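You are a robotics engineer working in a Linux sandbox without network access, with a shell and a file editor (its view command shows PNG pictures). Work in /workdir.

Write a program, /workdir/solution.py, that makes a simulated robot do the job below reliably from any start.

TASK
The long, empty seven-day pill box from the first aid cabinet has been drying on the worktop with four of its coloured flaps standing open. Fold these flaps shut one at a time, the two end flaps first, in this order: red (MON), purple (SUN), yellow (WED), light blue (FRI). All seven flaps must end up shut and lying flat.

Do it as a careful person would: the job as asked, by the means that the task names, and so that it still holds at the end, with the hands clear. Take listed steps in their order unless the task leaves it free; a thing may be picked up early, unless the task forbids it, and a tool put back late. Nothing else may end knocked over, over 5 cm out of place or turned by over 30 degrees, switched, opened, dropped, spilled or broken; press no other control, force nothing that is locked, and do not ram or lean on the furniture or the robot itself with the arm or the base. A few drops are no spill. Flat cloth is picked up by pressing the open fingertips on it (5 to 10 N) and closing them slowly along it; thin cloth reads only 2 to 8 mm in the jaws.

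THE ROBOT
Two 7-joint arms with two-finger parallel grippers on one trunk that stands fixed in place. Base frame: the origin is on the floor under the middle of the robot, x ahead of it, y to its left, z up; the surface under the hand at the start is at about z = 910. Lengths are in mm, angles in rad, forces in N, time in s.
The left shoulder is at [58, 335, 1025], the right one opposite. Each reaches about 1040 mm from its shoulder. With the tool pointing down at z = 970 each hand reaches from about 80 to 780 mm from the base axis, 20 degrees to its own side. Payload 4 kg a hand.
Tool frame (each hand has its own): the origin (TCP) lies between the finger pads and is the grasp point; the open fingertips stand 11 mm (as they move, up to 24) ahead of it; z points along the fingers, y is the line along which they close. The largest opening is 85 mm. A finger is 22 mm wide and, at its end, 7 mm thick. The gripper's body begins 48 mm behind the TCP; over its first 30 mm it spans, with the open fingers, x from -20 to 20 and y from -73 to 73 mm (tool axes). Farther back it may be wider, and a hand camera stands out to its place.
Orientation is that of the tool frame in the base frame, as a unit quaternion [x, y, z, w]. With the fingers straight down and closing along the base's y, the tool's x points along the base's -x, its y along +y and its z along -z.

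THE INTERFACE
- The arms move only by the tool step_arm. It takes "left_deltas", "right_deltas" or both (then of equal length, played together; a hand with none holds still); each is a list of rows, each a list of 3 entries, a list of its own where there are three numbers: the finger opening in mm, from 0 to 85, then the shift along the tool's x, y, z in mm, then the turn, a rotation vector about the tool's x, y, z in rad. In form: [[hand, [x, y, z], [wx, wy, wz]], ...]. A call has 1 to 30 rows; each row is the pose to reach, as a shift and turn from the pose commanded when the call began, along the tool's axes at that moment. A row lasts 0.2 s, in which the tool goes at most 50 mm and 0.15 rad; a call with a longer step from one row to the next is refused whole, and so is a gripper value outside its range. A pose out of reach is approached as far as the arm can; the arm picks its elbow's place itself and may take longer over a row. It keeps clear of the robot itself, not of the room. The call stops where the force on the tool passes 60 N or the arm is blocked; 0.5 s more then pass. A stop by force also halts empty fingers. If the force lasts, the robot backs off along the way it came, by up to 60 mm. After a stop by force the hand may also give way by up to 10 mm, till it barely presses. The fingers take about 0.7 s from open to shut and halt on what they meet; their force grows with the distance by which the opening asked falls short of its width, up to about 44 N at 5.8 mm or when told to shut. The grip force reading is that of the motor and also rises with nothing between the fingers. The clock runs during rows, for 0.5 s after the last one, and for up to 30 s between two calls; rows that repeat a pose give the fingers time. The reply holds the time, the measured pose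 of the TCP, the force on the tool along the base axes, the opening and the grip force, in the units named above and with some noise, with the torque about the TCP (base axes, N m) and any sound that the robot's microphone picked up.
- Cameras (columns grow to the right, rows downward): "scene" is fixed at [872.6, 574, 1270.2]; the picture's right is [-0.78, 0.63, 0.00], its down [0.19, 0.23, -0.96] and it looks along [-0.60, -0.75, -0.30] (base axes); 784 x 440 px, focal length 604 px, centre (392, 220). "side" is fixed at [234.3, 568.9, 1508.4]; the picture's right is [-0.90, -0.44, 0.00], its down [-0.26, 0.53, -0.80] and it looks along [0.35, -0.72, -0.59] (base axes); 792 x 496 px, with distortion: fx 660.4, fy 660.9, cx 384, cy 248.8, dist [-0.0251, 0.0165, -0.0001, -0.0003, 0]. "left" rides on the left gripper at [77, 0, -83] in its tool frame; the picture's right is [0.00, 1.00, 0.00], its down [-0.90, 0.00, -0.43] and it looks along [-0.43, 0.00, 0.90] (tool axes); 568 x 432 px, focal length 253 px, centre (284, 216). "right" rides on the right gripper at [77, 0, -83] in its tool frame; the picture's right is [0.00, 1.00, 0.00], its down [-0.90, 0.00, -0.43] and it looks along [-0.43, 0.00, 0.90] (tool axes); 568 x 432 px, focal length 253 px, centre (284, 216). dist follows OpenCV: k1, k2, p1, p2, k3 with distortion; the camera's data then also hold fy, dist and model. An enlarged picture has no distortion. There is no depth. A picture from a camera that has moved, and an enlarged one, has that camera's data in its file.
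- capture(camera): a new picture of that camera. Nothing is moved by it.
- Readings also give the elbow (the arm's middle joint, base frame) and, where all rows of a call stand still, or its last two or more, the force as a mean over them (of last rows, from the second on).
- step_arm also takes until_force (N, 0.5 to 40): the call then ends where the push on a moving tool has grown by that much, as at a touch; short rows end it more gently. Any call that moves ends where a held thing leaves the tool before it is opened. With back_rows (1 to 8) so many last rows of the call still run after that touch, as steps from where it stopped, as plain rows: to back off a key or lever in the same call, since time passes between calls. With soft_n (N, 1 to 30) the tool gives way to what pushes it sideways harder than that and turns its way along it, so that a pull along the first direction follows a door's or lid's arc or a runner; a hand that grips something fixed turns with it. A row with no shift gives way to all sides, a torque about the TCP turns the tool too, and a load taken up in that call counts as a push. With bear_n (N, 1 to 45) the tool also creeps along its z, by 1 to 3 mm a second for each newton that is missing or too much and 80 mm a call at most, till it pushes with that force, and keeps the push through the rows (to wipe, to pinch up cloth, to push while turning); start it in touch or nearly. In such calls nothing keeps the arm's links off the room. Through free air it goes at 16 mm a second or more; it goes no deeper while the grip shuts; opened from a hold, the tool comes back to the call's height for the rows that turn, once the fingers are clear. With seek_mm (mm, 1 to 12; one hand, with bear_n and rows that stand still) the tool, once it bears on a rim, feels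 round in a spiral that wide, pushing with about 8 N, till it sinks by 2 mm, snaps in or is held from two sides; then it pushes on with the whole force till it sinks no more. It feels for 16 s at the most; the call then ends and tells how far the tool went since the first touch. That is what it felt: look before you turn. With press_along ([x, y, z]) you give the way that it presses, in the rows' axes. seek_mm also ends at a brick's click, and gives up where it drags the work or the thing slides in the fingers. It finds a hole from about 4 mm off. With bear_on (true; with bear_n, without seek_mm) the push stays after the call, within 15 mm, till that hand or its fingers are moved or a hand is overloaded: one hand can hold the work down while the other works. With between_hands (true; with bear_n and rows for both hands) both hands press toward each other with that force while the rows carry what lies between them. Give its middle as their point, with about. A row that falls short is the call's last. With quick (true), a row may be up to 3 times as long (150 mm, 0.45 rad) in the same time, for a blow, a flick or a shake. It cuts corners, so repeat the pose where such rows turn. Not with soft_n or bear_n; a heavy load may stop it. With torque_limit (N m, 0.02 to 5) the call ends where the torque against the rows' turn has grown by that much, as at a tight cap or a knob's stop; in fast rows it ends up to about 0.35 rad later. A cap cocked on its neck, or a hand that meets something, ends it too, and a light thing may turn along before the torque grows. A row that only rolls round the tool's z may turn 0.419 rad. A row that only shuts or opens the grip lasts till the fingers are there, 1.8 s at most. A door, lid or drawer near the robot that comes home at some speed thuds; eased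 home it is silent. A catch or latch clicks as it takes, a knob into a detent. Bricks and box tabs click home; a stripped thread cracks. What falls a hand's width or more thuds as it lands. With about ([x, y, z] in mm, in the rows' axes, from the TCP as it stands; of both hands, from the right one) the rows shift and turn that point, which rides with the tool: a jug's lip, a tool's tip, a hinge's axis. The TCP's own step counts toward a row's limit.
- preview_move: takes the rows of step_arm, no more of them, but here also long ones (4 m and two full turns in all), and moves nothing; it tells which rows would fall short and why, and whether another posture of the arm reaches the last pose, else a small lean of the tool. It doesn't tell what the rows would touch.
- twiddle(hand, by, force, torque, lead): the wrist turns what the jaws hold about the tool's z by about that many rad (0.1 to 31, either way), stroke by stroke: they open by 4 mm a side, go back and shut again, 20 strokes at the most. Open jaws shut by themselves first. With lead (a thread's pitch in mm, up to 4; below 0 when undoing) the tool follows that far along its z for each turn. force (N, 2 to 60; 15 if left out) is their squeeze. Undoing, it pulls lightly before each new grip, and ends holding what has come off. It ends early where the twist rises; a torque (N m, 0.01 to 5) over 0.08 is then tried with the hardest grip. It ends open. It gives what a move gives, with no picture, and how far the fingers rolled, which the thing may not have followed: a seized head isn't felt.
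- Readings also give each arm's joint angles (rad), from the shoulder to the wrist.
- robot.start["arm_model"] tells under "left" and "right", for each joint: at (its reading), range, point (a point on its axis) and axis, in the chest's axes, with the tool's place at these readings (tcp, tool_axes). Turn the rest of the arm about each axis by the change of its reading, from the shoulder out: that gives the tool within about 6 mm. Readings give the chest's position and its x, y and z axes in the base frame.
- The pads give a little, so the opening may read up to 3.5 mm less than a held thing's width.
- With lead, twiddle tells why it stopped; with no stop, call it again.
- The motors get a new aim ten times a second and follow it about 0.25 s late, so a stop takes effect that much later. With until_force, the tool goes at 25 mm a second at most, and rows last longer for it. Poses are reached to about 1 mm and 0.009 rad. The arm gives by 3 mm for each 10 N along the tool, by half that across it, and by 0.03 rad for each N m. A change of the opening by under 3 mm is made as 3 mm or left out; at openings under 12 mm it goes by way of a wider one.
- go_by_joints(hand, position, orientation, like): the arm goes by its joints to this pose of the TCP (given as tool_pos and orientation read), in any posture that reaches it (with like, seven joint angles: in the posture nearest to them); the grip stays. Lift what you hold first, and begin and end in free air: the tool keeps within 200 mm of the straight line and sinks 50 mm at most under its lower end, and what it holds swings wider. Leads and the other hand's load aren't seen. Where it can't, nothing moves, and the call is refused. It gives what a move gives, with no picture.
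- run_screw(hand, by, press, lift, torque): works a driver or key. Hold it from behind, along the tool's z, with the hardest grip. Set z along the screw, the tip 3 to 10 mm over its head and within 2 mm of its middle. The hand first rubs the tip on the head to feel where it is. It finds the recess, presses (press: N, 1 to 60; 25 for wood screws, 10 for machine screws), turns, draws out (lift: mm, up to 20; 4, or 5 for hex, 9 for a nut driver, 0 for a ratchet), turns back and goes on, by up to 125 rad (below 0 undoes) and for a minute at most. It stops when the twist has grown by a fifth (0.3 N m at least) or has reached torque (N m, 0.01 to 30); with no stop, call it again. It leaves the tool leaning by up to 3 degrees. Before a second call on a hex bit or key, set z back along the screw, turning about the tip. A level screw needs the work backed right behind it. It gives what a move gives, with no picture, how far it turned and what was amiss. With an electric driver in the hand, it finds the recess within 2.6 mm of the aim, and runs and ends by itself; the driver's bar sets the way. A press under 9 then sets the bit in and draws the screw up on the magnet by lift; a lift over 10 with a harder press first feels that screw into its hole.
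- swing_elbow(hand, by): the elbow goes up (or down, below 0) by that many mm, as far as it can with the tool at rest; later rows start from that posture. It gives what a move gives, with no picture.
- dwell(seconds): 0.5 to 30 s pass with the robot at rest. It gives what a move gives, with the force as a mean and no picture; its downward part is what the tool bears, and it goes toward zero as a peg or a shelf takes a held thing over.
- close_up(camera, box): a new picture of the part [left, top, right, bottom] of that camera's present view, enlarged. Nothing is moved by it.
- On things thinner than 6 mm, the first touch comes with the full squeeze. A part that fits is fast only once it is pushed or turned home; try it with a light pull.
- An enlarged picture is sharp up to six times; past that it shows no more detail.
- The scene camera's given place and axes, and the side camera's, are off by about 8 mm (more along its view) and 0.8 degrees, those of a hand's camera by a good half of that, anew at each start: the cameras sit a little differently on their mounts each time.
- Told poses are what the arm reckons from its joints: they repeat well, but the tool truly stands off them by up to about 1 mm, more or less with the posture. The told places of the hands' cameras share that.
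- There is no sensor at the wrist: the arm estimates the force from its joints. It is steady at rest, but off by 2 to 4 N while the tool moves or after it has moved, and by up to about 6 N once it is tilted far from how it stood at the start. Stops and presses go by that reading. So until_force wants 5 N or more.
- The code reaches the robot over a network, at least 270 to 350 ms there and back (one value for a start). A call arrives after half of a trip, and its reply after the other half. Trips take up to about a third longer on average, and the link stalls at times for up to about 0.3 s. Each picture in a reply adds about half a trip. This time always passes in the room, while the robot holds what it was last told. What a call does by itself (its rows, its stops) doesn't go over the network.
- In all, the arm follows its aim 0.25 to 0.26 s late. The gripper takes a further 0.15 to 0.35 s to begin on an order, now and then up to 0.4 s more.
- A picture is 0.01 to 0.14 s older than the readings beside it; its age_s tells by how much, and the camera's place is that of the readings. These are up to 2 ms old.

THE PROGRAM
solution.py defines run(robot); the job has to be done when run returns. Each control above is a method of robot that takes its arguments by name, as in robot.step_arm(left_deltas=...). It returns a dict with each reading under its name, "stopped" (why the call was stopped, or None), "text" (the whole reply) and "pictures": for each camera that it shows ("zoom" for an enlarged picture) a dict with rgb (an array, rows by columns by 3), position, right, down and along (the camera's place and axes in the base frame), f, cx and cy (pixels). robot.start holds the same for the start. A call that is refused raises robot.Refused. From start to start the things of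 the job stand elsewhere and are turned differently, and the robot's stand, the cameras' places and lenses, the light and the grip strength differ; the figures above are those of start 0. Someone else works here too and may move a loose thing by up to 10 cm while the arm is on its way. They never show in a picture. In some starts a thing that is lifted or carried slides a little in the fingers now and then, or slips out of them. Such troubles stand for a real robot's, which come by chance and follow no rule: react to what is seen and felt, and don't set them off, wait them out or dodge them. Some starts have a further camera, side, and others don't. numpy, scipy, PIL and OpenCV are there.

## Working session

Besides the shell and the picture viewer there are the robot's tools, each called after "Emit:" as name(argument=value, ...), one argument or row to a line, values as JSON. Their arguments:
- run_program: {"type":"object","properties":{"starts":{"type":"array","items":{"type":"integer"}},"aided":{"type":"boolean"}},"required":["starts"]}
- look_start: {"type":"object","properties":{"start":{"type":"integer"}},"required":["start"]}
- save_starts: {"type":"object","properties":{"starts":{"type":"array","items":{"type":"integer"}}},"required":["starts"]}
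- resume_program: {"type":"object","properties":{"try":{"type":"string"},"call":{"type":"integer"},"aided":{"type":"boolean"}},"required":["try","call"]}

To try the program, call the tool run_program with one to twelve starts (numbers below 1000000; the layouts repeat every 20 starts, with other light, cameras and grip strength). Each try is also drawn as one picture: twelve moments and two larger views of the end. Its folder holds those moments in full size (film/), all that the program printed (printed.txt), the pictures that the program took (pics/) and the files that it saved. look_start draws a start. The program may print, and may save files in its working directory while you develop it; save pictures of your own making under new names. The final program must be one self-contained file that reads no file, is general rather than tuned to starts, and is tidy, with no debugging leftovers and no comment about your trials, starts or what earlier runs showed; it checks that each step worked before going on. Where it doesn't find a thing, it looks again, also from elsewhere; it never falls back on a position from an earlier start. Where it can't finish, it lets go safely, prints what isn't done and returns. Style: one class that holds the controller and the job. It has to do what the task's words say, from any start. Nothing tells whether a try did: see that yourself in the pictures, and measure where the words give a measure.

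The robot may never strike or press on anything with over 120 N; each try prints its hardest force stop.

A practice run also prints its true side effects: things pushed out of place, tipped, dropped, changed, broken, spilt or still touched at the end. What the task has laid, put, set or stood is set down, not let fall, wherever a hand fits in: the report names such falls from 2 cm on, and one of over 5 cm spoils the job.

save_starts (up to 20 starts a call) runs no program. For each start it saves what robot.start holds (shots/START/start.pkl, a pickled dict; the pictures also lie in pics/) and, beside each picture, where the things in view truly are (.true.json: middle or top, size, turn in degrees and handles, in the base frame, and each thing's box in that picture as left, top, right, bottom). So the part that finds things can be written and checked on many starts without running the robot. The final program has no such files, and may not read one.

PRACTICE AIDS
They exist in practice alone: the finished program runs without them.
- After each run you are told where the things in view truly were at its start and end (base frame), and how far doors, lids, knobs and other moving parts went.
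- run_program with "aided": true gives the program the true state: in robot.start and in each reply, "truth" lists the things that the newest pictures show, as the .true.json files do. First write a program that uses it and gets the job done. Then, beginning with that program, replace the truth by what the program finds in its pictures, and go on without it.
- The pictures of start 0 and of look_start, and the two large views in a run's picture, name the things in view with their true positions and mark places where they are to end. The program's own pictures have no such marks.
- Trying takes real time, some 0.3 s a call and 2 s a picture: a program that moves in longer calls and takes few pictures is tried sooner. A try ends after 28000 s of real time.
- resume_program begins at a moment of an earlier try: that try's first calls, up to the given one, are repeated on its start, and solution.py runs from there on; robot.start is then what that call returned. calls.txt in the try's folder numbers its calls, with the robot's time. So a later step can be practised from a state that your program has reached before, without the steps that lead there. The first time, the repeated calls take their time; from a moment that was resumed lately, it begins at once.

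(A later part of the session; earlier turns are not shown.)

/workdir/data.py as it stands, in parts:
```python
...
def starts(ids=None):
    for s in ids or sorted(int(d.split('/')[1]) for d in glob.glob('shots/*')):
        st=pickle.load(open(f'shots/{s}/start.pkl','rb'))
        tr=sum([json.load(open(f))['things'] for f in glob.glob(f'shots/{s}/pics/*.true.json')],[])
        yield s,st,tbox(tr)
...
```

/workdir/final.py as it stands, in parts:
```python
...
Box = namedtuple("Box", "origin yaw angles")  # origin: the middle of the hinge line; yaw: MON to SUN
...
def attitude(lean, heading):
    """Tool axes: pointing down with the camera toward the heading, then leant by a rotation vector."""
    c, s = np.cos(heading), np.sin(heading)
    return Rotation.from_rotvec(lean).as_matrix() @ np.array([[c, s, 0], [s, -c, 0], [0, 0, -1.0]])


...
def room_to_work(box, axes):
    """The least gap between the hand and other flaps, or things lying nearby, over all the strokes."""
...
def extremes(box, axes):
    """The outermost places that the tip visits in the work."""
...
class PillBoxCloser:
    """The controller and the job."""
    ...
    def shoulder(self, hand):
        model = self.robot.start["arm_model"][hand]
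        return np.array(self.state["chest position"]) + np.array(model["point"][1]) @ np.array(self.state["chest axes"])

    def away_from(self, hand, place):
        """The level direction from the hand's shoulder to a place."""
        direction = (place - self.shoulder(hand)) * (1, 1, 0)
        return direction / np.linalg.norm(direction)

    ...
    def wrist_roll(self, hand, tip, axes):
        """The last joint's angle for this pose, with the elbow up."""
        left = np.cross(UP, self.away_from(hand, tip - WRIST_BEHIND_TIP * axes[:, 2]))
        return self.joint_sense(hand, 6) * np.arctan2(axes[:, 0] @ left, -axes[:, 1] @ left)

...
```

```bash
cd /workdir && ls && cat final.py
```

```text
aided.py
data.py
dump.py
exp.py
final.py
lib.py
mont.py
mont2.py
pics
runs
shots
solution.py
start0
t_dist.py
t_final.py
t_fine.py
t_hue.py
t_plan.py
t_shape.py
t_vis.py
v
vis.py
"""Folds the open flaps of a seven-day pill box shut, one at a time, with a closed fingertip.

The box is found by fitting a model of its seven coloured flaps to the pictures. One hand then
reaches behind each flap, leads it along its arc, presses it home and looks at the result.
Lengths are in mm, flap angles in degrees (0 is shut) and all other angles in rad.
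A hand's pose is the middle of its closed fingertips ("tip") and the matrix of its tool axes.
"""
import itertools
from collections import namedtuple

import cv2
import numpy as np
from scipy.spatial.transform import Rotation

UP = np.array([0.0, 0.0, 1.0])

# The job.
DAYS = ("MON", "TUE", "WED", "THU", "FRI", "SAT", "SUN")
ORDER = (0, 6, 2, 4)
OPEN = 100.0
WORKTOP = 910.0

# The box. Points on a flap are given as (along the hinge, out from it, through the flap).
PITCH, HINGE_HEIGHT, FLAP_LENGTH, FLAP_THICKNESS = 26.0, 23.0, 46.0, 2.0
FLAP_SOLIDS = np.array([list(itertools.product((-11.7, 11.7), (0.5, 41.7), (0.0, 1.6))),
                        list(itertools.product((-6.7, 6.7), (41.7, 45.3), (0.1, 1.1)))])
FLAP_GRID = np.array(list(itertools.product((-12, 0, 12), np.linspace(0, FLAP_LENGTH, 4), (0,))))
HUES = (1, 29, 51, 127, 202, 240, 289)
HUE_SPANS = (14, 11, 11, 30, 17, 18, 24)

# The closed hand, in tool axes from its tip.
TIP_FROM_TCP, WRIST_BEHIND_TIP = 24.0, 334.0
TIP_CORNERS = np.array(list(itertools.product((-10.0, 10.0), (-6.5, 6.5), (0.0,))))
HAND_LEVELS, HAND_HALF_X, HAND_HALF_Y = (0, 36, 44, 88, 160), (11, 11, 20, 20, 45), (8, 15, 33, 64, 50)
LENS, CAMERA_BODY, CAMERA_RADIUS = np.array([77.0, 0, -107]), np.array([82.0, 0, -117]), 28.0
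LENS_ALONG, LENS_DOWN = np.array([-0.43, 0, 0.90]), np.array([-0.90, 0, -0.43])

# How the hand works.
HOVER, HIGH = FLAP_LENGTH + 23, 150.0  # tip heights over the hinges: above the flaps, and for travel
GAP = 14.0                             # room left between the hand and what it must not touch
CLUTTER = 30.0                         # height allowed for other things lying on the worktop
STRETCH = 705.0                        # the wrist's greatest distance from the shoulder
WRIST_ROLL = (-2.3, 2.75)              # the part of the last joint's range to work in
PRESS_FORCES = (9, 9, 12, 15, 18)      # one for each attempt at a flap

Box = namedtuple("Box", "origin yaw angles")  # origin: the middle of the hinge line; yaw: MON to SUN
View = namedtuple("View", "eye axes f centre gain")
Patch = namedtuple("Patch", "view corner zoom gain")


# ---- The box's geometry ----

def along(box):
    return np.array([np.cos(box.yaw), np.sin(box.yaw), 0.0])


def outward(box, angle):
    """The direction from the hinge to the free end of a flap that stands at this angle."""
    c, s = np.cos(np.radians(angle)), np.sin(np.radians(angle))
    return np.array([c * np.sin(box.yaw), -c * np.cos(box.yaw), s])


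def hinge(box, day):
    return box.origin + (day - 3) * PITCH * along(box)


def on_flap(box, day, points=FLAP_GRID):
    angle = box.angles[day]
    return hinge(box, day) + points @ np.array([along(box), outward(box, angle), outward(box, angle + 90)])


def with_angle(box, day, angle):
    return box._replace(angles=box.angles[:day] + (angle,) + box.angles[day + 1:])


def apart(a, b):
    return max(np.linalg.norm(hinge(a, day) - hinge(b, day)) for day in (0, 6))


# ---- Finding the box in a picture ----

def read_picture(picture, eye_error=0.0):
    """Rates each pixel for each flap: 1 if it has its colour, -1 if not, 0 if it is too dark to tell."""
    f, centre = picture["f"], np.array([picture["cx"], picture["cy"]]) - 0.5
    rgb = np.ascontiguousarray(picture["rgb"])
    if picture.get("dist") is not None:
        lens, ideal = (np.array([[f, 0, centre[0]], [0, fy, centre[1]], [0, 0, 1]]) for fy in (picture["fy"], f))
        rgb = cv2.undistort(rgb, lens, np.array(picture["dist"], float), None, ideal)
    rgb = cv2.GaussianBlur(rgb.astype(np.float32), (0, 0), 0.6)

    pixels = rgb[::4, ::4].reshape(-1, 3)
    pixels = pixels[pixels.max(axis=1) <= max(250, np.percentile(pixels.max(axis=1), 20))]
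    light = pixels.sum(axis=1)
    white = np.median(pixels[light >= np.median(light)], axis=0) + 1
    hue, saturation, value = cv2.split(cv2.cvtColor(rgb / white, cv2.COLOR_RGB2HSV))

    kernel, colours = np.ones((7, 7), np.uint8), []
    for middle, span in zip(HUES, HUE_SPANS):
        chroma = saturation * value * ((np.abs((hue - middle + 180) % 360 - 180) < span) & (saturation > 0.1))
        share = chroma / np.maximum(cv2.dilate(chroma, kernel), 0.32)
        colours.append(cv2.morphologyEx(share, cv2.MORPH_CLOSE, kernel))  # closing fills the lettering
    colours = np.array(colours)
    lit = (value > 0.35) | (colours.max(axis=0) > 0.5)
    axes = np.array([picture[name] for name in ("right", "down", "along")], float)
    return View(np.array(picture["position"], float) - eye_error, axes, f, centre, (2 * colours - 1) * lit)


def project(view, points):
    q = (points - view.eye) @ view.axes.T
    return view.centre + view.f * q[..., :2] / np.maximum(q[..., 2:], 1.0)


def guess_boxes(view, angles, height):
    """Rough poses, from blobs of the flaps' colours that lie in a row at the right spacing."""
    model, spots = Box(height * UP, 0.0, angles), []
    for day in range(7):
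        middle = on_flap(model, day).mean(axis=0)
        _, _, stats, blobs = cv2.connectedComponentsWithStats((view.gain[day] > 0.2).astype(np.uint8))
        for k in 1 + np.argsort(-stats[1:, cv2.CC_STAT_AREA])[:8]:
            ray = np.append((blobs[k] - view.centre) / view.f, 1) @ view.axes
            if stats[k, cv2.CC_STAT_AREA] >= 10 and ray[2] < -0.1:
                place = view.eye + ray * (middle[2] - view.eye[2]) / ray[2]
                spots.append((day, complex(*middle[:2]), complex(*place[:2])))
    if len(spots) < 3:
        return []
    days, wanted, seen = (np.array(column) for column in zip(*spots))
    guesses = {}
    for a, b in itertools.combinations(range(len(spots)), 2):
        turn = (seen[b] - seen[a]) / (wanted[b] - wanted[a]) if days[b] - days[a] >= 2 else 0
        if not 0.7 < abs(turn) < 1.4:
            continue
        agree = np.abs(seen[a] + (wanted - wanted[a]) * turn / abs(turn) - seen) < 18
        votes = len(set(days[agree]))
        if votes >= 3:
            w, s = wanted[agree], seen[agree]
            yaw = np.angle(np.vdot(w - w.mean(), s - s.mean()))
            origin = s.mean() - w.mean() * np.exp(1j * yaw)
            guesses[agree.tobytes()] = (votes, Box(np.array([origin.real, origin.imag, height]), yaw, angles))
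    return [box for _, box in sorted(guesses.values(), key=lambda guess: -guess[0])[:3]]


def cut_patch(view, box):
    """The enlarged part of the view round the box."""
    bounds = np.array(list(itertools.product((-115, 115), (-45, 70), (0, 55))))
    pixels = project(view, box.origin + bounds @ np.array([along(box), outward(box, 0), UP]))
    size = np.array(view.gain.shape[:0:-1])
    low = np.clip(pixels.min(axis=0), 0, size - 2).astype(int)
    high = np.clip(pixels.max(axis=0), low + 2, size).astype(int)
    zoom = int(np.clip(round(600 / max(high - low)), 2, 4))
    gain = [cv2.resize(g[low[1]:high[1], low[0]:high[0]], None, fx=zoom, fy=zoom) for g in view.gain]
    return Patch(view, low, zoom, np.array(gain))


def compare(patch, box):
    """Draws the flaps over the patch; gives each one's score and the most it could be, in pixels."""
    corners = np.array([on_flap(box, day, FLAP_SOLIDS) for day in range(7)])
    pixels = (project(patch.view, corners) - patch.corner + 0.5) * patch.zoom - 0.5
    pixels = np.clip(16 * pixels, -1e5, 1e5).astype(np.int32)
    labels = np.zeros(patch.gain.shape[1:], np.uint8)
    for day in sorted(range(7), key=lambda d: -abs((hinge(box, d) - patch.view.eye) @ along(box))):
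        for solid in pixels[day]:
            cv2.fillConvexPoly(labels, cv2.convexHull(solid), day + 1, shift=4)
    drawn = np.flatnonzero(labels)
    days = labels.ravel()[drawn].astype(int) - 1
    gain = patch.gain.reshape(7, -1)[days, drawn] / patch.zoom ** 2
    return np.bincount(days, gain, 7), np.bincount(days, np.abs(gain), 7)


def score(patch, box):
    return compare(patch, box)[0].sum()


def quality(patch, box):
    """How many flaps are seen where the box has them, and how well they match in all (-1 to 1)."""
    got, most = compare(patch, box)
    return int(((got > 0.4 * most) & (most > 15)).sum()), got.sum() / (most.sum() + 1)


def fit_pose(patch, box, step, free_depth):
    moves = [(along(box), 0), (outward(box, 0), 0), (np.zeros(3), 1 / 70)]
    if free_depth:
        ray = box.origin - patch.view.eye
        moves.append((2 * ray / np.linalg.norm(ray), 0))
    best = score(patch, box)
    while step > 0.1:
        before = best
        for (shift, turn), size in itertools.product(moves, (step, -step)):
            trial = Box(box.origin + size * shift, box.yaw + size * turn, box.angles)
            value = score(patch, trial)
            if value > best:
                box, best = trial, value
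        if best == before:
            step /= 2
    return box


def fit_angles(patch, box):
    """A flap counts as shut if its colour shows there and no other angle fits clearly better."""
    for day in range(7):
        scores = {angle: score(patch, with_angle(box, day, angle)) for angle in range(0, 126, 5)}
        got, most = compare(patch, with_angle(box, day, 0))
        angle = max(range(10, 126, 5), key=scores.get)
        shut = got[day] > 0 and scores[angle] - scores[0] < 0.05 * most[day]
        box = with_angle(box, day, 0 if shut else angle)
    return box


def locate(view, angles, height, close):
    """The best match in a view as (quality, box), or None. From close by, depth and flaps are fitted too."""
    matches = []
    for guess in guess_boxes(view, angles, height):
        patch = cut_patch(view, guess)
        box = fit_pose(patch, guess, 8.0, close)
        matches.append((score(patch, box), patch, box))
    if not matches:
        return None
    _, patch, box = max(matches, key=lambda match: match[0])
    if close:
        box = fit_pose(patch, fit_angles(patch, box), 1.0, True)
    flaps, match = quality(patch, box)
    if flaps < 3 or match < 0.4 or abs(box.origin[2] - height) > 45:
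        return None
    return flaps + match, box


# ---- The hand's geometry ----

def attitude(lean, heading):
    """Tool axes: pointing down with the camera toward the heading, then leant by a rotation vector."""
    c, s = np.cos(heading), np.sin(heading)
    return Rotation.from_rotvec(lean).as_matrix() @ np.array([[c, s, 0], [s, -c, 0], [0, 0, -1.0]])


def distance_to_hand(points, tip, axes):
    q = (points - tip) @ axes
    level = -q[:, 2]
    gaps = [np.abs(q[:, 0]) - np.interp(level, HAND_LEVELS, HAND_HALF_X),
            0.8 * (np.abs(q[:, 1]) - np.interp(level, HAND_LEVELS, HAND_HALF_Y)), -level]
    gripper = np.linalg.norm(np.maximum(gaps, 0), axis=0)
    return min(gripper.min(), np.linalg.norm(q - CAMERA_BODY, axis=1).min() - CAMERA_RADIUS)


def all_in_sight(points, tip, axes):
    """Whether the hand's camera has all the points in its picture, none of them behind the fingers."""
    rays = (points - tip) @ axes - LENS
    depth = rays @ LENS_ALONG
    framed = (np.abs(rays[:, 1]) < 1.05 * depth) & (np.abs(rays @ LENS_DOWN) < 0.8 * depth)
    share = (LENS[0] - 14) / np.maximum(-rays[:, 0], 1e-6)
    passing = LENS + share[:, None] * rays
    hidden = (share < 1) & (passing[:, 2] < 0) & (
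        np.abs(passing[:, 1]) < np.interp(-passing[:, 2], HAND_LEVELS, HAND_HALF_Y))
    return (framed & ~hidden).all()


def viewpoint(box, axes, height=HOVER, aside=0.0):
    """The nearest place for the tip, at least that high, from which the camera sees the whole box."""
    points = np.vstack([on_flap(box, day) + margin for day in range(7)
                        for margin in 12 * np.vstack([axes.T[:2], -axes.T[:2]])])
    middle = box.origin + 15 * outward(box, 0) + 10 * UP
    for distance, slant in itertools.product(range(170, 340, 10), np.radians([20, 15, 10])):
        tip = middle + axes @ (np.array([distance * np.sin(slant), aside, -distance * np.cos(slant)]) - LENS)
        if tip[2] >= box.origin[2] + height and all_in_sight(points, tip, axes):
            break
    return tip


def over(box, tip, height=HOVER):
    return np.append(tip[:2], box.origin[2] + height)


def stroke(box, day, axes):
    """The tip's way from behind a flap along its arc, and its place on the shut flap, straight below."""
    corners, front = TIP_CORNERS @ axes.T, outward(box, 0)

    def foremost(direction):
        weights = np.exp(corners @ direction / 1.5)
        return weights @ corners / weights.sum()

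    def standoff(angle):
        return (corners @ outward(box, angle - 90)).max() + FLAP_THICKNESS

    lowest = foremost(-UP)
    pivot = hinge(box, day) - (lowest @ along(box)) * along(box)
    ahead = 0.55 * FLAP_LENGTH - lowest @ front
    radii = ((ahead + standoff(30) / 2) / np.cos(np.pi / 6), 0.75 * FLAP_LENGTH - foremost(front)[2])
    arc = [pivot + np.interp(a, (30, 90), radii) * outward(box, a) + standoff(a) * outward(box, a + 90)
           for a in np.arange(max(box.angles[day], OPEN) + 5, 29, -5)]
    flap = on_flap(with_angle(box, day, max(box.angles[day], OPEN)), day)
    while distance_to_hand(flap, arc[0], axes) < GAP:
        arc.insert(0, arc[0] - 3 * front)
    return arc, pivot + ahead * front + standoff(0) * UP


def room_to_work(box, axes):
    """The least gap between the hand and other flaps, or things lying nearby, over all the strokes."""
    ring = np.array([[r * np.cos(a), r * np.sin(a), 0] for r in range(70, 200, 25) for a in np.arange(0, 6.3, 0.26)])
    gaps = []
    for day in ORDER:
        arc, pressed = stroke(box, day, axes)
        others = np.vstack([on_flap(box, k) for k in range(7) if abs(k - day) > 1])
        gaps += [distance_to_hand(others, tip, axes) for tip in arc[::3] + [pressed]]
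        gaps.append(distance_to_hand(ring + over(box, pressed, CLUTTER - HINGE_HEIGHT), pressed, axes))
        box = with_angle(box, day, 0)
    return min(gaps)


def extremes(box, axes):
    """The outermost places that the tip visits in the work."""
    places = []
    for day in (0, 6):
        arc, pressed = stroke(box, day, axes)
        places += [over(box, arc[0]), arc[0], pressed, over(box, pressed)]
    return places


class PillBoxCloser:
    """The controller and the job."""

    def __init__(self, robot):
        self.robot, self.state = robot, robot.start
        self.opening = {hand: min(robot.start[hand + "_width"], 85) for hand in ("left", "right")}
        self.box = None            # the latest estimate
        self.hand = None           # the working hand
        self.axes = None           # its tool axes in the work
        self.planned_for = None    # the estimate for which those were chosen
        self.failed_stances = 0
        self.mount_error = {}      # how far each hand's camera is off its told place, in tool axes
        self.done = []

    # ---- Moving ----

    def pose(self, hand):
        axes = Rotation.from_quat(self.state[hand + "_orientation"]).as_matrix()
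        return np.array(self.state[hand + "_tool_pos"]) + TIP_FROM_TCP * axes[:, 2], axes

    def shoulder(self, hand):
        model = self.robot.start["arm_model"][hand]
        return np.array(self.state["chest position"]) + np.array(model["point"][1]) @ np.array(self.state["chest axes"])

    def away_from(self, hand, place):
        """The level direction from the hand's shoulder to a place."""
        direction = (place - self.shoulder(hand)) * (1, 1, 0)
        return direction / np.linalg.norm(direction)

    def joint_sense(self, hand, joint):
        """1 if the joint, in the start posture, turns left-handed about the downward direction, else -1."""
        return np.sign(self.robot.start["arm_model"][hand]["axis"][joint][2])

    def wrist_roll(self, hand, tip, axes):
        """The last joint's angle for this pose, with the elbow up."""
        left = np.cross(UP, self.away_from(hand, tip - WRIST_BEHIND_TIP * axes[:, 2]))
        return self.joint_sense(hand, 6) * np.arctan2(axes[:, 0] @ left, -axes[:, 1] @ left)

    def rows(self, hand, poses):
        start_tip, start_axes = self.pose(hand)
        rows = []
        for tip, axes in poses:
            shift = start_axes.T @ (tip - start_tip - TIP_FROM_TCP * (axes[:, 2] - start_axes[:, 2]))
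            turn = Rotation.from_matrix(start_axes.T @ axes).as_rotvec()
            rows.append([self.opening[hand], shift.tolist(), turn.tolist()])
        return {hand + "_deltas": rows}

    def in_reach(self, hand, poses):
        return "short" not in self.robot.preview_move(**self.rows(hand, poses))["text"]

    def follow(self, hand, poses, **options):
        """Plays the poses as rows; tells whether the hand got to the last one without a stop."""
        for first in range(0, len(poses), 24):
            part = poses[first:first + 24]
            self.state = self.robot.step_arm(**self.rows(hand, part), **options)
            if self.state["stopped"] or np.linalg.norm(self.pose(hand)[0] - part[-1][0]) > 5:
                return False
        return True

    def move(self, hand, tip, axes=None, step=30.0, **options):
        """Goes straight to a pose."""
        start_tip, start_axes = self.pose(hand)
        turn = Rotation.from_matrix(start_axes.T @ (start_axes if axes is None else axes)).as_rotvec()
        count = 1 + int(max(np.linalg.norm(tip - start_tip) / step, np.linalg.norm(turn) / 0.1))
        poses = [(start_tip + s * (tip - start_tip), start_axes @ Rotation.from_rotvec(s * turn).as_matrix())
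                 for s in np.arange(1, count + 1) / count]
        return self.follow(hand, poses, **options)

    def rise(self, hand, height):
        """Lifts the tip to that height over the hinges; for travel it also draws back toward the shoulder."""
        tip = self.pose(hand)[0]
        lift = (self.box.origin[2] if self.box else WORKTOP + HINGE_HEIGHT) + height - tip[2]
        if lift > 2:
            back = lift * self.away_from(hand, tip) if height > HOVER else 0
            self.move(hand, tip + lift * UP - back, step=20)

    def travel(self, hand, tip, axes):
        """Goes to a high pose with the fingers closed, ending with the elbow up; tells whether it got there."""
        self.rise(hand, HOVER)
        self.rise(hand, HIGH - 25)
        if self.opening[hand]:
            self.opening[hand] = 0
            self.follow(hand, [self.pose(hand)] * 3)
        out = self.away_from(hand, tip)
        bearing = self.joint_sense(hand, 0) * np.arctan2(out[1], out[0])
        like = [bearing - 0.3, 0.5, -0.4, 1.3, 0.2, 1.4 - np.arcsin(axes[:, 2] @ out), self.wrist_roll(hand, tip, axes)]
        try:
            self.state = self.robot.go_by_joints(hand=hand, position=(tip - TIP_FROM_TCP * axes[:, 2]).tolist(),
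                                                 orientation=Rotation.from_matrix(axes).as_quat().tolist(),
                                                 like=[float(angle) for angle in like])
        except self.robot.Refused:
            return False
        return np.linalg.norm(self.pose(hand)[0] - tip) < 5

    def make_way_for(self, hand):
        """Parks the other hand in front of its own shoulder, unless it is already that far out."""
        other = "left" if hand == "right" else "right"
        shoulder = self.shoulder(other)
        side = np.sign(shoulder[1])
        if side * (self.pose(other)[0][1] - shoulder[1]) > 0 and other != self.hand:
            return
        park = shoulder + (270, 15 * side, 110)
        self.rise(other, HOVER)
        if other == self.hand or not self.move(other, park):
            self.travel(other, park, attitude(np.zeros(3), -side * np.pi / 2))

    # ---- Looking ----

    def take_view(self, camera):
        picture = self.robot.capture(camera=camera)["pictures"][camera]
        error = self.pose(camera)[1] @ self.mount_error[camera] if camera in self.mount_error else 0.0
        return read_picture(picture, error)

    def best_sighting(self, views):
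        angles = self.box.angles if self.box else tuple(OPEN if day in ORDER else 0 for day in range(7))
        height = self.box.origin[2] if self.box else WORKTOP + HINGE_HEIGHT
        sightings = [found for found in (locate(view, angles, height, False) for view in views) if found]
        rating, box = max(sightings, key=lambda found: found[0], default=(0, None))
        return box if rating > 4.4 else None

    def search(self):
        """Finds the box roughly: in new pictures of all cameras, else from lookouts over the worktop."""
        cameras = list(self.robot.start["pictures"])
        box = self.best_sighting(self.take_view(camera) for camera in cameras)
        if box:
            return box
        for hand, (distance, lean, bearing) in itertools.product(
                ("right", "left"), ((430, 0.4, 0.6), (430, 0.4, 0.2), (400, 0.0, 0.7))):
            shoulder = self.shoulder(hand)
            bearing *= -np.sign(shoulder[1])
            out = np.array([np.cos(bearing), np.sin(bearing), 0])
            heading = bearing + 2.6 * self.joint_sense(hand, 6)
            self.make_way_for(hand)
            if self.travel(hand, shoulder + distance * out + 130 * UP, attitude(lean * np.cross(out, UP), heading)):
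                self.hand, self.planned_for = hand, None
                box = self.best_sighting(self.take_view(camera) for camera in cameras)
                if box:
                    return box
        raise RuntimeError("the pill box was not found")

    def measure(self):
        """The box as the working hand's camera sees it now, or None."""
        found = locate(self.take_view(self.hand), self.box.angles, self.box.origin[2], True)
        return found[1] if found else None

    def still_there(self):
        """Whether the part of the box that the camera now sees is where it was measured."""
        patch = cut_patch(self.take_view(self.hand), self.box)
        box = fit_pose(patch, self.box, 2.0, False)
        return quality(patch, box)[1] > 0.3 and np.linalg.norm(box.origin - self.box.origin) < 7

    def calibrate(self):
        """Finds the camera's mounting error from how the box seems to shift as the hand turns and leans."""
        hand, axes = self.hand, self.axes
        out = self.away_from(hand, self.box.origin)
        roll = np.sign(self.state[hand + "_joint angles"][6]) * self.joint_sense(hand, 6)
        lean = 0.4 if axes[:, 2] @ out < 0.3 else -0.3
        turned = axes @ Rotation.from_rotvec([0, 0, roll]).as_matrix()
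        leant = Rotation.from_rotvec(lean * np.cross(out, UP)).as_matrix() @ axes
        sightings = []
        for looking in (axes, turned, leant, axes):
            tip = viewpoint(self.box, looking, HOVER + 15)
            if self.in_reach(hand, [(tip, looking)]) and self.move(hand, tip, looking):
                sightings.append((self.pose(hand)[1], self.measure()))
        boxes = [box for _, box in sightings]
        if len(boxes) < 2 or not all(boxes) or apart(boxes[0], boxes[-1]) > 3:
            return False
        # Unknowns: the true origin, then the error. Weak priors stand in for views that were out of reach.
        left = [np.hstack([np.eye(3), looking]) for looking, _ in sightings]
        right = [box.origin for box in boxes]
        left.append(np.hstack([np.zeros((3, 3)), np.diag([1 / 5, 1 / 5, 1 / 9])]))
        right.append(np.zeros(3))
        left.append(np.eye(6)[2:3] / 4)
        right.append([(WORKTOP + HINGE_HEIGHT) / 4])
        solution = np.linalg.lstsq(np.vstack(left), np.concatenate(right), rcond=None)[0]
        self.mount_error[hand] = solution[3:]
        self.box = boxes[-1]._replace(origin=solution[:3])
        return True

    # ---- Taking up position ----

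    def stances(self, hand):
        """Tool axes with which this hand can fold all flaps, the best first: upright, camera facing the box."""
        out, rated = self.away_from(hand, self.box.origin), []
        for lean, roll in itertools.product(np.radians(np.arange(0, 46, 5)), np.radians(np.arange(-90, 91, 15))):
            axes = attitude(lean * np.cross(out, UP), self.box.yaw - np.pi / 2 + roll)
            places = extremes(self.box, axes)
            wrists = np.array(places) - WRIST_BEHIND_TIP * axes[:, 2]
            if np.linalg.norm(wrists - self.shoulder(hand), axis=1).max() > STRETCH:
                continue
            if all(WRIST_ROLL[0] < self.wrist_roll(hand, tip, axes) < WRIST_ROLL[1] for tip in places[::4]):
                room = room_to_work(self.box, axes)
                if room > GAP / 2:
                    rated.append((lean + 0.15 * abs(roll) - min(room, GAP) / 12, axes))
        return [axes for _, axes in sorted(rated, key=lambda stance: stance[0])]

    def stance_works(self, hand, axes):
        out = self.away_from(hand, self.box.origin)
        return self.in_reach(hand, [(tip + 10 * out, axes) for tip in extremes(self.box, axes)])

    def take_stance(self):
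        """Chooses the hand and how to hold it, and brings it high over the box."""
        nearest = sorted(("left", "right"), key=lambda hand: np.linalg.norm(self.shoulder(hand) - self.box.origin)
                         - 100 * (hand == self.hand))
        for hand in nearest:
            for axes in self.stances(hand)[self.failed_stances:][:8]:
                self.make_way_for(hand)
                tip = viewpoint(self.box, axes) - 60 * self.away_from(hand, self.box.origin)
                tip[2] = max(tip[2], self.box.origin[2] + HIGH)
                if self.travel(hand, tip, axes):
                    self.hand, self.axes = hand, axes
                    if self.stance_works(hand, axes):
                        self.planned_for = self.box
                        return
        raise RuntimeError("neither hand can reach the flaps")

    def inspect(self, aside=0.0):
        """Measures the box and its flaps from close by, following it if it lies elsewhere than thought."""
        for _ in range(12):
            if self.planned_for is None or apart(self.planned_for, self.box) > 25:
                self.take_stance()
                self.box = self.measure() or self.box
                if apart(self.planned_for, self.box) > 25:
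                    continue
            if self.hand not in self.mount_error and not self.calibrate():
                self.box = self.measure() or self.search()
                continue
            if not self.move(self.hand, viewpoint(self.box, self.axes, aside=aside), self.axes):
                self.give_up_stance()
                continue
            before, self.box = self.box, self.measure() or self.search()
            if self.planned_for and apart(before, self.box) < 8:
                return
        raise RuntimeError("the pill box could not be measured")

    def give_up_stance(self):
        self.planned_for = None
        self.failed_stances += 1

    # ---- The job ----

    def fold(self, day, force):
        """One stroke; tells whether it ended in a press at the height of a shut flap."""
        hand, axes = self.hand, self.axes
        arc, pressed = stroke(self.box, day, axes)
        if not self.move(hand, over(self.box, arc[0]), axes):
            self.give_up_stance()
            return False
        if not self.still_there():
            return False
        home = False
        if (self.move(hand, arc[0], axes, step=5, until_force=force) and self.still_there()
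                and self.follow(hand, [(tip, axes) for tip in arc[1:]], until_force=force)):
            self.move(hand, pressed - 14 * UP, axes, step=1.6, until_force=force)
            home = -7 < self.pose(hand)[0][2] - pressed[2] < 5
            self.box = with_angle(self.box, day, 0)
        self.rise(hand, HOVER)
        return home

    def shut(self, day):
        pressed = False
        for attempt, force in enumerate(PRESS_FORCES):
            pressed = self.fold(day, force) or pressed
            self.inspect(aside=(0, 30, -30)[attempt % 3])
            if pressed and self.box.angles[day] == 0:
                self.done.append(day)
                print(DAYS[day], "is shut")
                return
        raise RuntimeError("the %s flap would not shut" % DAYS[day])

    def withdraw(self):
        if self.hand:
            self.rise(self.hand, HOVER)
            self.rise(self.hand, HIGH + 30)

    def run(self):
        try:
            self.box = self.best_sighting(map(read_picture, self.robot.start["pictures"].values())) or self.search()
            self.inspect()
            for day in ORDER:
                self.shut(day)
            for day in range(7):
                if self.box.angles[day]:
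                    self.shut(day)
            if any(self.box.angles):
                raise RuntimeError("not all flaps stay shut")
            print("All seven flaps are shut and lie flat.")
        except (RuntimeError, self.robot.Refused) as problem:
            left = [DAYS[day] for day in range(7)
                    if (day in ORDER and day not in self.done) or (self.box and self.box.angles[day])]
            print("Not finished: %s. Not known to be shut: %s." % (problem, ", ".join(left)))
        self.withdraw()


def run(robot):
    PillBoxCloser(robot).run()
```

```bash
cd /workdir && cat t_final.py && cat data.py && ls runs
```

```text
from data import *
import final as F, time, sys
class R: pass
if 'plan' in sys.argv:
  for s,st,b in starts():
    r=R(); r.start=st; j=F.PillBoxCloser(r); t=time.time()
    j.box=j.best_sighting(map(F.read_picture,st['pictures'].values())); t1=time.time()
    hand='left' if j.box.origin[1]>0 else 'right'
    S=j.stances(hand); ax=S[0]; lean,head=aided.lean_and_heading(ax)
    print(s,'err %.0f %.1f'%(np.linalg.norm(j.box.origin-b.origin),np.degrees(aided.wrap(j.box.yaw-b.yaw))),hand,len(S),'lean %.0f roll %.0f room %.1f j7 %.2f'%(np.degrees(np.linalg.norm(lean)),np.degrees(aided.wrap(head-j.box.yaw+np.pi/2)),F.room_to_work(j.box,ax),j.wrist_roll(hand,j.box.origin,ax)),'%.1f %.1f'%(t1-t,time.time()-t1))
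if 'ang' in sys.argv:
  for n,e,b in logs():
    if e['tag'] in('view','after6','after4') and not n.startswith('005_start2'):
        v=F.read_picture(e['pic']); q,f=F.locate(v,tuple(b.angles),933,True); p=F.cut_patch(v,f); mar=[]
        for d in range(7):
            if b.angles[d]==0:
                g=F.with_angle(f,d,0); got,most=F.compare(p,g)
                mar.append((max(F.score(p,F.with_angle(f,d,a)) for a in range(10,60,5))-got.sum())/most[d])
        print(n,e['tag'],'%.2f'%q,f.angles,np.round(mar,2))
import pickle,json,glob,numpy as np
import aided
def tbox(tr):
    j=aided.Job.__new__(aided.Job); 
    tr=list({(t['name'],tuple(t['centre'])):t for t in tr}.values())
    b=j.truth_box(tr)
    fl=[t for t in tr if t['name']=='flip']
    if len(fl)==7:
        P=np.array([t['pivot'] for t in fl]); P=P[np.argsort(P@b.along)]
        d=(np.arange(7)-3)@P
        b=aided.Box(P.mean(0),np.arctan2(d[1],d[0]),b.angles)
    return b
def starts(ids=None):
    for s in ids or sorted(int(d.split('/')[1]) for d in glob.glob('shots/*')):
        st=pickle.load(open(f'shots/{s}/start.pkl','rb'))
        tr=sum([json.load(open(f))['things'] for f in glob.glob(f'shots/{s}/pics/*.true.json')],[])
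        yield s,st,tbox(tr)
def logs(pat='runs/00[4-9]*'):
    for f in sorted(glob.glob(pat+'/log.pkl')):
        L=pickle.load(open(f,'rb')); ang=np.array([100.,0,100,0,100,0,100])
        for e in L:
            if e['tag'].startswith('after') and not(f.startswith('runs/005_start2/') and e['tag']=='after6'): ang[int(e['tag'][5])]=0
            b=tbox(e['truth']); 
            if f.startswith('runs/005_start2/'): pass
            else: b=aided.Box(b.origin,b.yaw,ang)
            yield f.split('/')[1],e,b
002_start4
003_start4
004_start0
004_start13
004_start9
005_start13
005_start18
005_start2
005_start5
005_start8
005_start9
006_start11
006_start13
006_start17
006_start2
006_start38
006_start7
```

```bash
cd /workdir && cat > t_st9.py <<'E'
from data import *
import final as F, sys, itertools
class R: pass
for s,st,b in starts([9,13,18]):
    r=R(); r.start=st; j=F.PillBoxCloser(r)
    j.box=F.Box(b.origin,b.yaw,(100.,0,100.,0,100.,0,100.))
    print(s,b.origin.round(),np.degrees(b.yaw).round())
    for hand in ('left','right'):
        print(hand,j.shoulder(hand).round(),np.linalg.norm(j.shoulder(hand)-b.origin).round())
        if np.linalg.norm(j.shoulder(hand)-b.origin)>900: continue
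        out=j.away_from(hand,b.origin)
        for lean in range(20,56,5):
            line=''
            for roll in range(-90,91,15):
                axes=F.attitude(np.radians(lean)*np.cross(out,F.UP),b.yaw-np.pi/2+np.radians(roll))
                pl=F.extremes(j.box,axes); w=np.array(pl)-F.WRIST_BEHIND_TIP*axes[:,2]
                d=np.linalg.norm(w-j.shoulder(hand),axis=1).max()
                j7=[j.wrist_roll(hand,t,axes) for t in pl[::4]]
                line+=' %3.0f/%4.1f/%2.0f'%(d,max(j7,key=abs),F.room_to_work(j.box,axes))
            print(lean,line)
E
python3 t_st9.py; python3 -c "
import pickle;st=pickle.load(open('shots/9/start.pkl','rb'));print(st['arm_model']['right']['range'])"
```

```text
9 [820. -70. 933.] -72.0
left [  61.  335. 1025.] 866.0
20  890/-2.4/21 890/-2.7/16 888/-2.9/17 889/ 3.1/18 887/ 3.0/16 886/ 2.7/14 883/ 2.4/17 884/ 2.2/21 886/ 1.9/19 887/ 1.7/20 891/ 1.4/19 891/ 1.1/19 890/ 0.9/21
25  863/-2.4/21 860/-2.7/17 861/-2.9/18 859/ 3.1/18 860/ 3.0/18 857/ 2.7/17 856/ 2.4/19 855/ 2.2/20 856/ 1.9/17 860/ 1.7/18 862/ 1.4/18 862/ 1.1/19 863/ 0.9/21
30  836/-2.4/18 833/-2.7/19 833/-2.9/19 832/ 3.1/19 831/ 3.0/19 829/ 2.7/17 827/ 2.4/14 827/ 2.2/18 829/ 1.9/15 833/ 1.7/16 835/ 1.4/11 835/ 1.1/10 836/ 0.9/18
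35  823/-2.4/13 806/-2.7/19 804/-2.9/21 805/ 3.1/20 804/ 3.0/16 802/ 2.7/ 8 800/ 2.4/ 6 799/ 2.2/10 800/ 1.9/10 806/ 1.7/ 8 825/ 1.4/ 2 824/ 1.2/ 5 823/ 0.9/13
40  801/-2.4/ 8 780/-2.7/11 778/-2.9/15 778/ 3.1/12 779/ 3.0/10 776/ 2.7/ 5 773/ 2.4/ 1 773/ 2.2/ 0 774/ 1.9/ 2 790/ 1.7/ 2 803/ 1.4/ 0 805/ 1.2/ 0 801/ 0.9/ 8
45  783/-2.4/-1 775/-2.6/-5 753/-2.9/ 4 753/ 3.1/ 1 752/ 3.0/ 3 750/ 2.7/ 0 748/ 2.4/ 0 746/ 2.2/ 0 747/ 1.9/ 0 764/ 1.7/ 0 781/ 1.4/ 0 788/ 1.2/ 0 783/ 0.9/ 1
50  768/-2.4/-11 756/-2.6/-16 753/-2.9/-18 745/ 3.1/-10 737/ 3.0/-8 734/ 2.7/ 0 730/ 2.4/ 0 723/ 2.2/ 0 722/ 1.9/ 0 739/ 1.7/ 0 756/ 1.4/ 0 770/ 1.2/ 0 768/ 0.9/ 0
55  755/-2.4/-17 743/-2.6/-21 738/-2.9/-22 728/ 3.1/-18 721/ 3.0/-18 715/ 2.7/-8 711/ 2.4/-2 705/ 2.2/ 0 700/ 1.9/ 0 715/ 1.7/ 0 733/ 1.4/ 0 749/ 1.1/ 0 755/ 0.9/ 0
right [  63. -335. 1025.] 808.0
20  796/ 1.7/29 797/ 1.9/23 796/ 2.2/19 797/ 2.4/19 794/ 2.7/21 794/ 3.0/22 790/-3.1/23 794/-3.0/22 795/-2.7/21 797/-2.5/19 797/-2.2/19 798/-2.0/22 796/-1.7/29
25  769/ 1.7/28 771/ 1.9/22 769/ 2.2/19 770/ 2.4/19 768/ 2.7/21 765/ 3.0/22 764/-3.1/23 765/-3.0/22 768/-2.7/22 771/-2.5/20 770/-2.2/19 772/-2.0/21 769/-1.7/28
30  743/ 1.6/28 744/ 1.9/21 743/ 2.2/19 744/ 2.4/20 741/ 2.7/22 738/ 3.0/21 735/-3.1/23 738/-3.0/21 742/-2.7/22 744/-2.5/20 744/-2.2/19 745/-2.0/21 743/-1.7/28
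35  717/ 1.6/24 718/ 1.9/20 717/ 2.2/18 718/ 2.4/19 715/ 2.7/22 712/ 3.0/21 709/-3.1/23 712/-3.0/21 715/-2.7/22 718/-2.5/20 718/-2.2/19 719/-2.0/20 717/-1.7/24
40  740/ 1.6/15 743/ 1.9/11 736/ 2.2/15 720/ 2.4/18 710/ 2.7/17 687/ 3.0/15 683/-3.1/13 687/-3.0/13 690/-2.7/22 724/-2.5/19 738/-2.2/15 745/-1.9/12 740/-1.7/15
45  736/ 1.6/10 737/ 1.9/ 7 726/ 2.2/11 702/ 2.4/11 688/ 2.7/10 679/ 2.9/ 4 659/-3.1/ 2 679/-3.0/ 2 688/-2.7/12 702/-2.5/13 730/-2.2/ 9 741/-1.9/ 8 736/-1.7/10
50  719/ 1.6/ 4 723/ 1.9/ 3 721/ 2.2/ 7 685/ 2.4/ 6 668/ 2.7/-1 659/ 2.9/-7 653/-3.1/-8 659/-3.0/-10 668/-2.7/ 2 688/-2.5/ 6 722/-2.2/ 5 724/-1.9/ 4 719/-1.7/ 4
55  708/ 1.6/ 0 711/ 1.9/ 0 715/ 2.1/ 0 672/ 2.4/-1 653/ 2.7/-11 644/ 2.9/-16 635/-3.1/-15 643/-3.0/-21 655/-2.7/-6 684/-2.4/-11 713/-2.2/-0 715/-1.9/ 0 708/-1.7/ 0
13 [ 790. -143.  933.] -59.0
left [  62.  335. 1025.] 875.0
20  901/-2.7/15 901/-3.0/ 8 901/-3.1/10 901/ 2.9/11 900/ 2.6/ 9 898/ 2.4/ 5 896/ 2.1/13 896/ 1.8/20 898/ 1.6/19 902/ 1.3/18 903/ 1.1/17 902/ 0.8/19 901/ 0.5/15
25  873/-2.7/12 871/-3.0/ 7 872/-3.1/10 872/ 2.9/10 872/ 2.6/ 7 869/ 2.4/ 6 867/ 2.1/14 868/ 1.8/19 869/ 1.6/18 873/ 1.3/17 874/ 1.1/17 873/ 0.8/18 873/ 0.5/12
30  844/-2.7/ 8 843/-3.0/ 7 843/-3.1/10 844/ 2.9/10 843/ 2.6/ 6 840/ 2.4/ 7 838/ 2.1/ 9 839/ 1.8/14 842/ 1.6/15 845/ 1.3/ 9 846/ 1.1/ 8 845/ 0.8/ 7 844/ 0.5/ 8
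35  817/-2.7/ 6 815/-3.0/ 7 816/-3.1/10 816/ 2.9/ 9 814/ 2.6/ 5 813/ 2.4/ 3 810/ 2.1/ 4 810/ 1.8/ 8 814/ 1.6/ 7 818/ 1.3/ 4 818/ 1.1/ 1 818/ 0.8/ 2 817/ 0.5/ 6
40  789/-2.7/ 0 788/-3.0/ 3 788/-3.1/10 789/ 2.9/ 9 788/ 2.6/ 3 785/ 2.4/ 0 783/ 2.1/ 0 782/ 1.8/ 0 786/ 1.6/ 2 791/ 1.3/ 0 793/ 1.1/ 0 793/ 0.8/ 0 789/ 0.5/ 6
45  766/-2.7/-8 761/-2.9/-7 762/-3.1/-0 763/ 2.9/ 6 761/ 2.6/ 0 760/ 2.4/ 0 757/ 2.1/ 0 755/ 1.8/ 0 761/ 1.6/ 0 765/ 1.3/ 0 775/ 1.1/ 0 774/ 0.8/ 0 766/ 0.5/ 0
50  747/-2.7/-11 737/-2.9/-14 738/-3.1/-12 739/ 2.9/-3 737/ 2.6/ 0 734/ 2.4/ 0 733/ 2.1/ 0 730/ 1.8/ 0 736/ 1.6/ 0 741/ 1.3/ 0 750/ 1.1/ 0 752/ 0.8/ 0 747/ 0.6/ 0
55  727/-2.7/-16 714/-2.9/-12 715/-3.1/-24 716/ 2.9/-10 715/ 2.6/-11 712/ 2.4/ 0 709/ 2.1/ 0 707/ 1.8/ 0 711/ 1.6/ 0 718/ 1.3/ 0 727/ 1.1/ 0 730/ 0.8/ 0 727/ 0.5/ 0
right [  65. -329. 1025.] 754.0
20  764/ 2.0/24 765/ 2.2/21 764/ 2.5/20 762/ 2.7/20 761/ 3.0/21 758/ 3.1/22 757/-3.0/23 760/-2.7/22 760/-2.5/20 762/-2.2/18 762/-1.9/20 762/-1.7/25 764/-1.4/24
25  738/ 2.0/23 739/ 2.2/21 737/ 2.5/20 735/ 2.7/21 735/ 3.0/21 732/ 3.0/22 728/-3.0/23 731/-2.7/22 734/-2.5/20 735/-2.2/18 735/-1.9/19 735/-1.7/25 738/-1.4/23
30  711/ 2.0/22 712/ 2.2/20 710/ 2.5/20 708/ 2.7/21 705/ 3.0/21 705/ 3.0/21 702/-3.0/22 705/-2.7/22 707/-2.5/19 709/-2.2/17 708/-1.9/18 711/-1.7/24 711/-1.4/22
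35  714/ 1.9/21 686/ 2.2/21 684/ 2.5/21 681/ 2.7/22 679/ 3.0/20 679/ 3.1/20 676/-3.0/22 678/-2.7/22 681/-2.5/19 682/-2.2/16 710/-1.9/13 711/-1.7/11 714/-1.4/21
40  705/ 1.9/15 702/ 2.2/15 692/ 2.4/19 682/ 2.7/19 653/ 3.0/17 653/ 3.1/11 650/-3.0/15 652/-2.7/14 668/-2.5/ 9 677/-2.2/10 692/-1.9/ 8 701/-1.7/ 8 705/-1.4/15
45  697/ 1.9/10 699/ 2.2/10 681/ 2.4/ 7 667/ 2.7/ 8 651/ 3.0/ 6 639/ 3.1/-0 639/-3.0/ 5 640/-2.7/ 5 643/-2.4/ 5 653/-2.2/ 5 670/-1.9/ 3 699/-1.7/ 3 697/-1.4/10
50  679/ 1.9/ 4 681/ 2.2/ 6 676/ 2.4/-3 655/ 2.7/-6 633/ 3.0/-3 621/ 3.1/-12 616/-3.0/-6 620/-2.7/-0 622/-2.4/ 0 629/-2.2/ 0 647/-1.9/ 0 681/-1.7/ 0 679/-1.4/ 4
55  667/ 1.9/ 0 666/ 2.2/-4 668/ 2.4/-14 652/ 2.7/-16 620/ 3.0/-10 602/ 3.1/-22 599/-3.0/-14 601/-2.7/-11 603/-2.4/-0 610/-2.2/ 0 626/-1.9/ 0 668/-1.7/ 0 667/-1.4/ 0
18 [ 730. -213.  933.] 159.0
left [  63.  335. 1025.] 868.0
20  893/-0.4/14 894/-0.7/19 895/-0.9/17 893/-1.2/17 892/-1.4/18 889/-1.7/21 888/-2.0/12 891/-2.2/ 3 892/-2.5/ 7 893/-2.8/ 9 893/-3.0/ 8 893/ 3.1/ 6 893/ 2.8/14
25  864/-0.4/10 865/-0.7/19 866/-0.9/17 865/-1.2/16 863/-1.4/18 860/-1.7/18 859/-2.0/13 862/-2.2/ 4 863/-2.5/ 4 864/-2.8/ 7 865/-3.0/ 7 864/ 3.1/ 4 864/ 2.8/10
30  836/-0.4/ 6 836/-0.7/ 7 837/-0.9/ 7 837/-1.2/ 8 834/-1.4/13 831/-1.7/15 831/-2.0/10 833/-2.2/ 4 835/-2.5/ 2 836/-2.8/ 6 836/-3.0/ 7 835/ 3.1/ 4 836/ 2.8/ 6
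35  807/-0.4/ 2 809/-0.7/ 2 810/-0.9/ 0 809/-1.2/ 2 807/-1.4/ 6 803/-1.7/ 7 803/-2.0/ 3 804/-2.2/ 2 807/-2.5/ 1 808/-2.8/ 4 807/-3.0/ 6 807/ 3.1/ 3 807/ 2.8/ 2
40  779/-0.4/ 1 781/-0.7/ 0 782/-0.9/ 0 782/-1.2/ 0 779/-1.4/ 1 775/-1.7/ 2 775/-2.0/ 0 777/-2.2/ 0 779/-2.5/ 0 780/-2.8/ 3 780/-3.0/ 6 779/ 3.1/ 2 779/ 2.8/-1
45  754/-0.4/ 0 755/-0.7/ 0 756/-0.9/ 0 755/-1.2/ 0 753/-1.4/ 0 749/-1.7/ 0 748/-2.0/ 0 751/-2.2/ 0 753/-2.5/ 0 753/-2.7/ 2 754/-3.0/-1 752/ 3.1/-7 754/ 2.8/-11
50  728/-0.4/ 0 730/-0.7/ 0 731/-0.9/ 0 730/-1.2/ 0 728/-1.4/ 0 723/-1.7/ 0 723/-2.0/ 0 725/-2.2/ 0 728/-2.5/ 0 729/-2.7/ 0 728/-3.0/-10 727/ 3.1/-14 728/ 2.8/-18
55  705/-0.4/ 0 707/-0.7/ 0 707/-0.9/ 0 706/-1.2/ 0 703/-1.4/ 0 699/-1.7/ 0 700/-2.0/ 0 703/-2.2/ 0 704/-2.5/-6 705/-2.7/-8 706/-3.0/-22 703/ 3.1/-14 705/ 2.8/-20
right [  65. -329. 1025.] 681.0
20  712/-0.6/14 712/-0.3/20 712/ 0.1/19 712/ 0.4/18 712/ 0.6/18 712/ 0.9/19 711/ 1.1/12 709/ 1.4/ 2 708/ 1.7/ 0 709/ 1.9/ 0 711/ 2.2/ 0 712/ 2.4/ 7 712/ 2.7/14
25  683/-0.6/10 683/-0.3/15 682/ 0.1/18 683/ 0.4/19 683/ 0.6/18 683/ 0.9/16 682/ 1.1/ 9 680/ 1.4/ 0 679/ 1.7/ 0 680/ 1.9/ 0 682/ 2.2/ 0 683/ 2.5/ 4 683/ 2.7/10
30  654/-0.6/ 6 653/-0.3/10 653/ 0.1/13 653/ 0.4/14 654/ 0.6/14 654/ 0.9/12 653/ 1.1/ 6 651/ 1.4/ 0 650/ 1.7/ 0 651/ 1.9/ 0 653/ 2.2/ 0 654/ 2.4/ 0 654/ 2.7/ 3
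35  625/-0.6/ 1 624/-0.3/ 5 624/ 0.1/ 7 624/ 0.4/ 9 625/ 0.6/ 9 625/ 0.9/ 8 624/ 1.1/ 0 622/ 1.4/ 0 621/ 1.7/ 0 622/ 1.9/ 0 624/ 2.2/ 0 625/ 2.4/ 0 625/ 2.7/-6
40  596/-0.6/ 0 596/-0.3/ 0 595/ 0.1/ 1 596/ 0.3/ 3 596/ 0.6/ 4 596/ 0.9/ 4 595/ 1.1/ 0 594/ 1.4/ 0 593/ 1.7/ 0 594/ 1.9/ 0 595/ 2.2/ 0 596/ 2.4/ 0 596/ 2.7/-14
45  568/-0.6/ 0 568/-0.3/ 0 567/ 0.1/ 0 568/ 0.3/ 0 568/ 0.6/ 0 568/ 0.9/ 0 567/ 1.1/ 0 566/ 1.4/ 0 565/ 1.6/ 0 566/ 1.9/ 0 568/ 2.2/ 0 568/ 2.4/-2 568/ 2.7/-15
50  541/-0.6/ 0 541/-0.3/ 0 540/ 0.1/ 0 541/ 0.3/ 0 541/ 0.6/ 0 541/ 0.9/ 0 541/ 1.1/ 0 539/ 1.4/ 0 538/ 1.6/ 0 540/ 1.9/ 0 541/ 2.2/ 0 541/ 2.4/-4 541/ 2.7/-14
55  516/-0.6/ 0 516/-0.3/ 0 515/ 0.1/ 0 516/ 0.3/ 0 516/ 0.6/ 0 516/ 0.9/ 0 515/ 1.1/ 0 514/ 1.4/ 0 513/ 1.6/ 0 515/ 1.9/ 0 516/ 2.2/-1 516/ 2.4/-12 516/ 2.7/-16
[[-3.05433, 3.05433], [-2.19911, 2.19911], [-3.05433, 3.05433], [0.03491, 2.53073], [-3.05433, 3.05433], [-2.04204, 2.04204], [-3.05433, 3.05433]]
```

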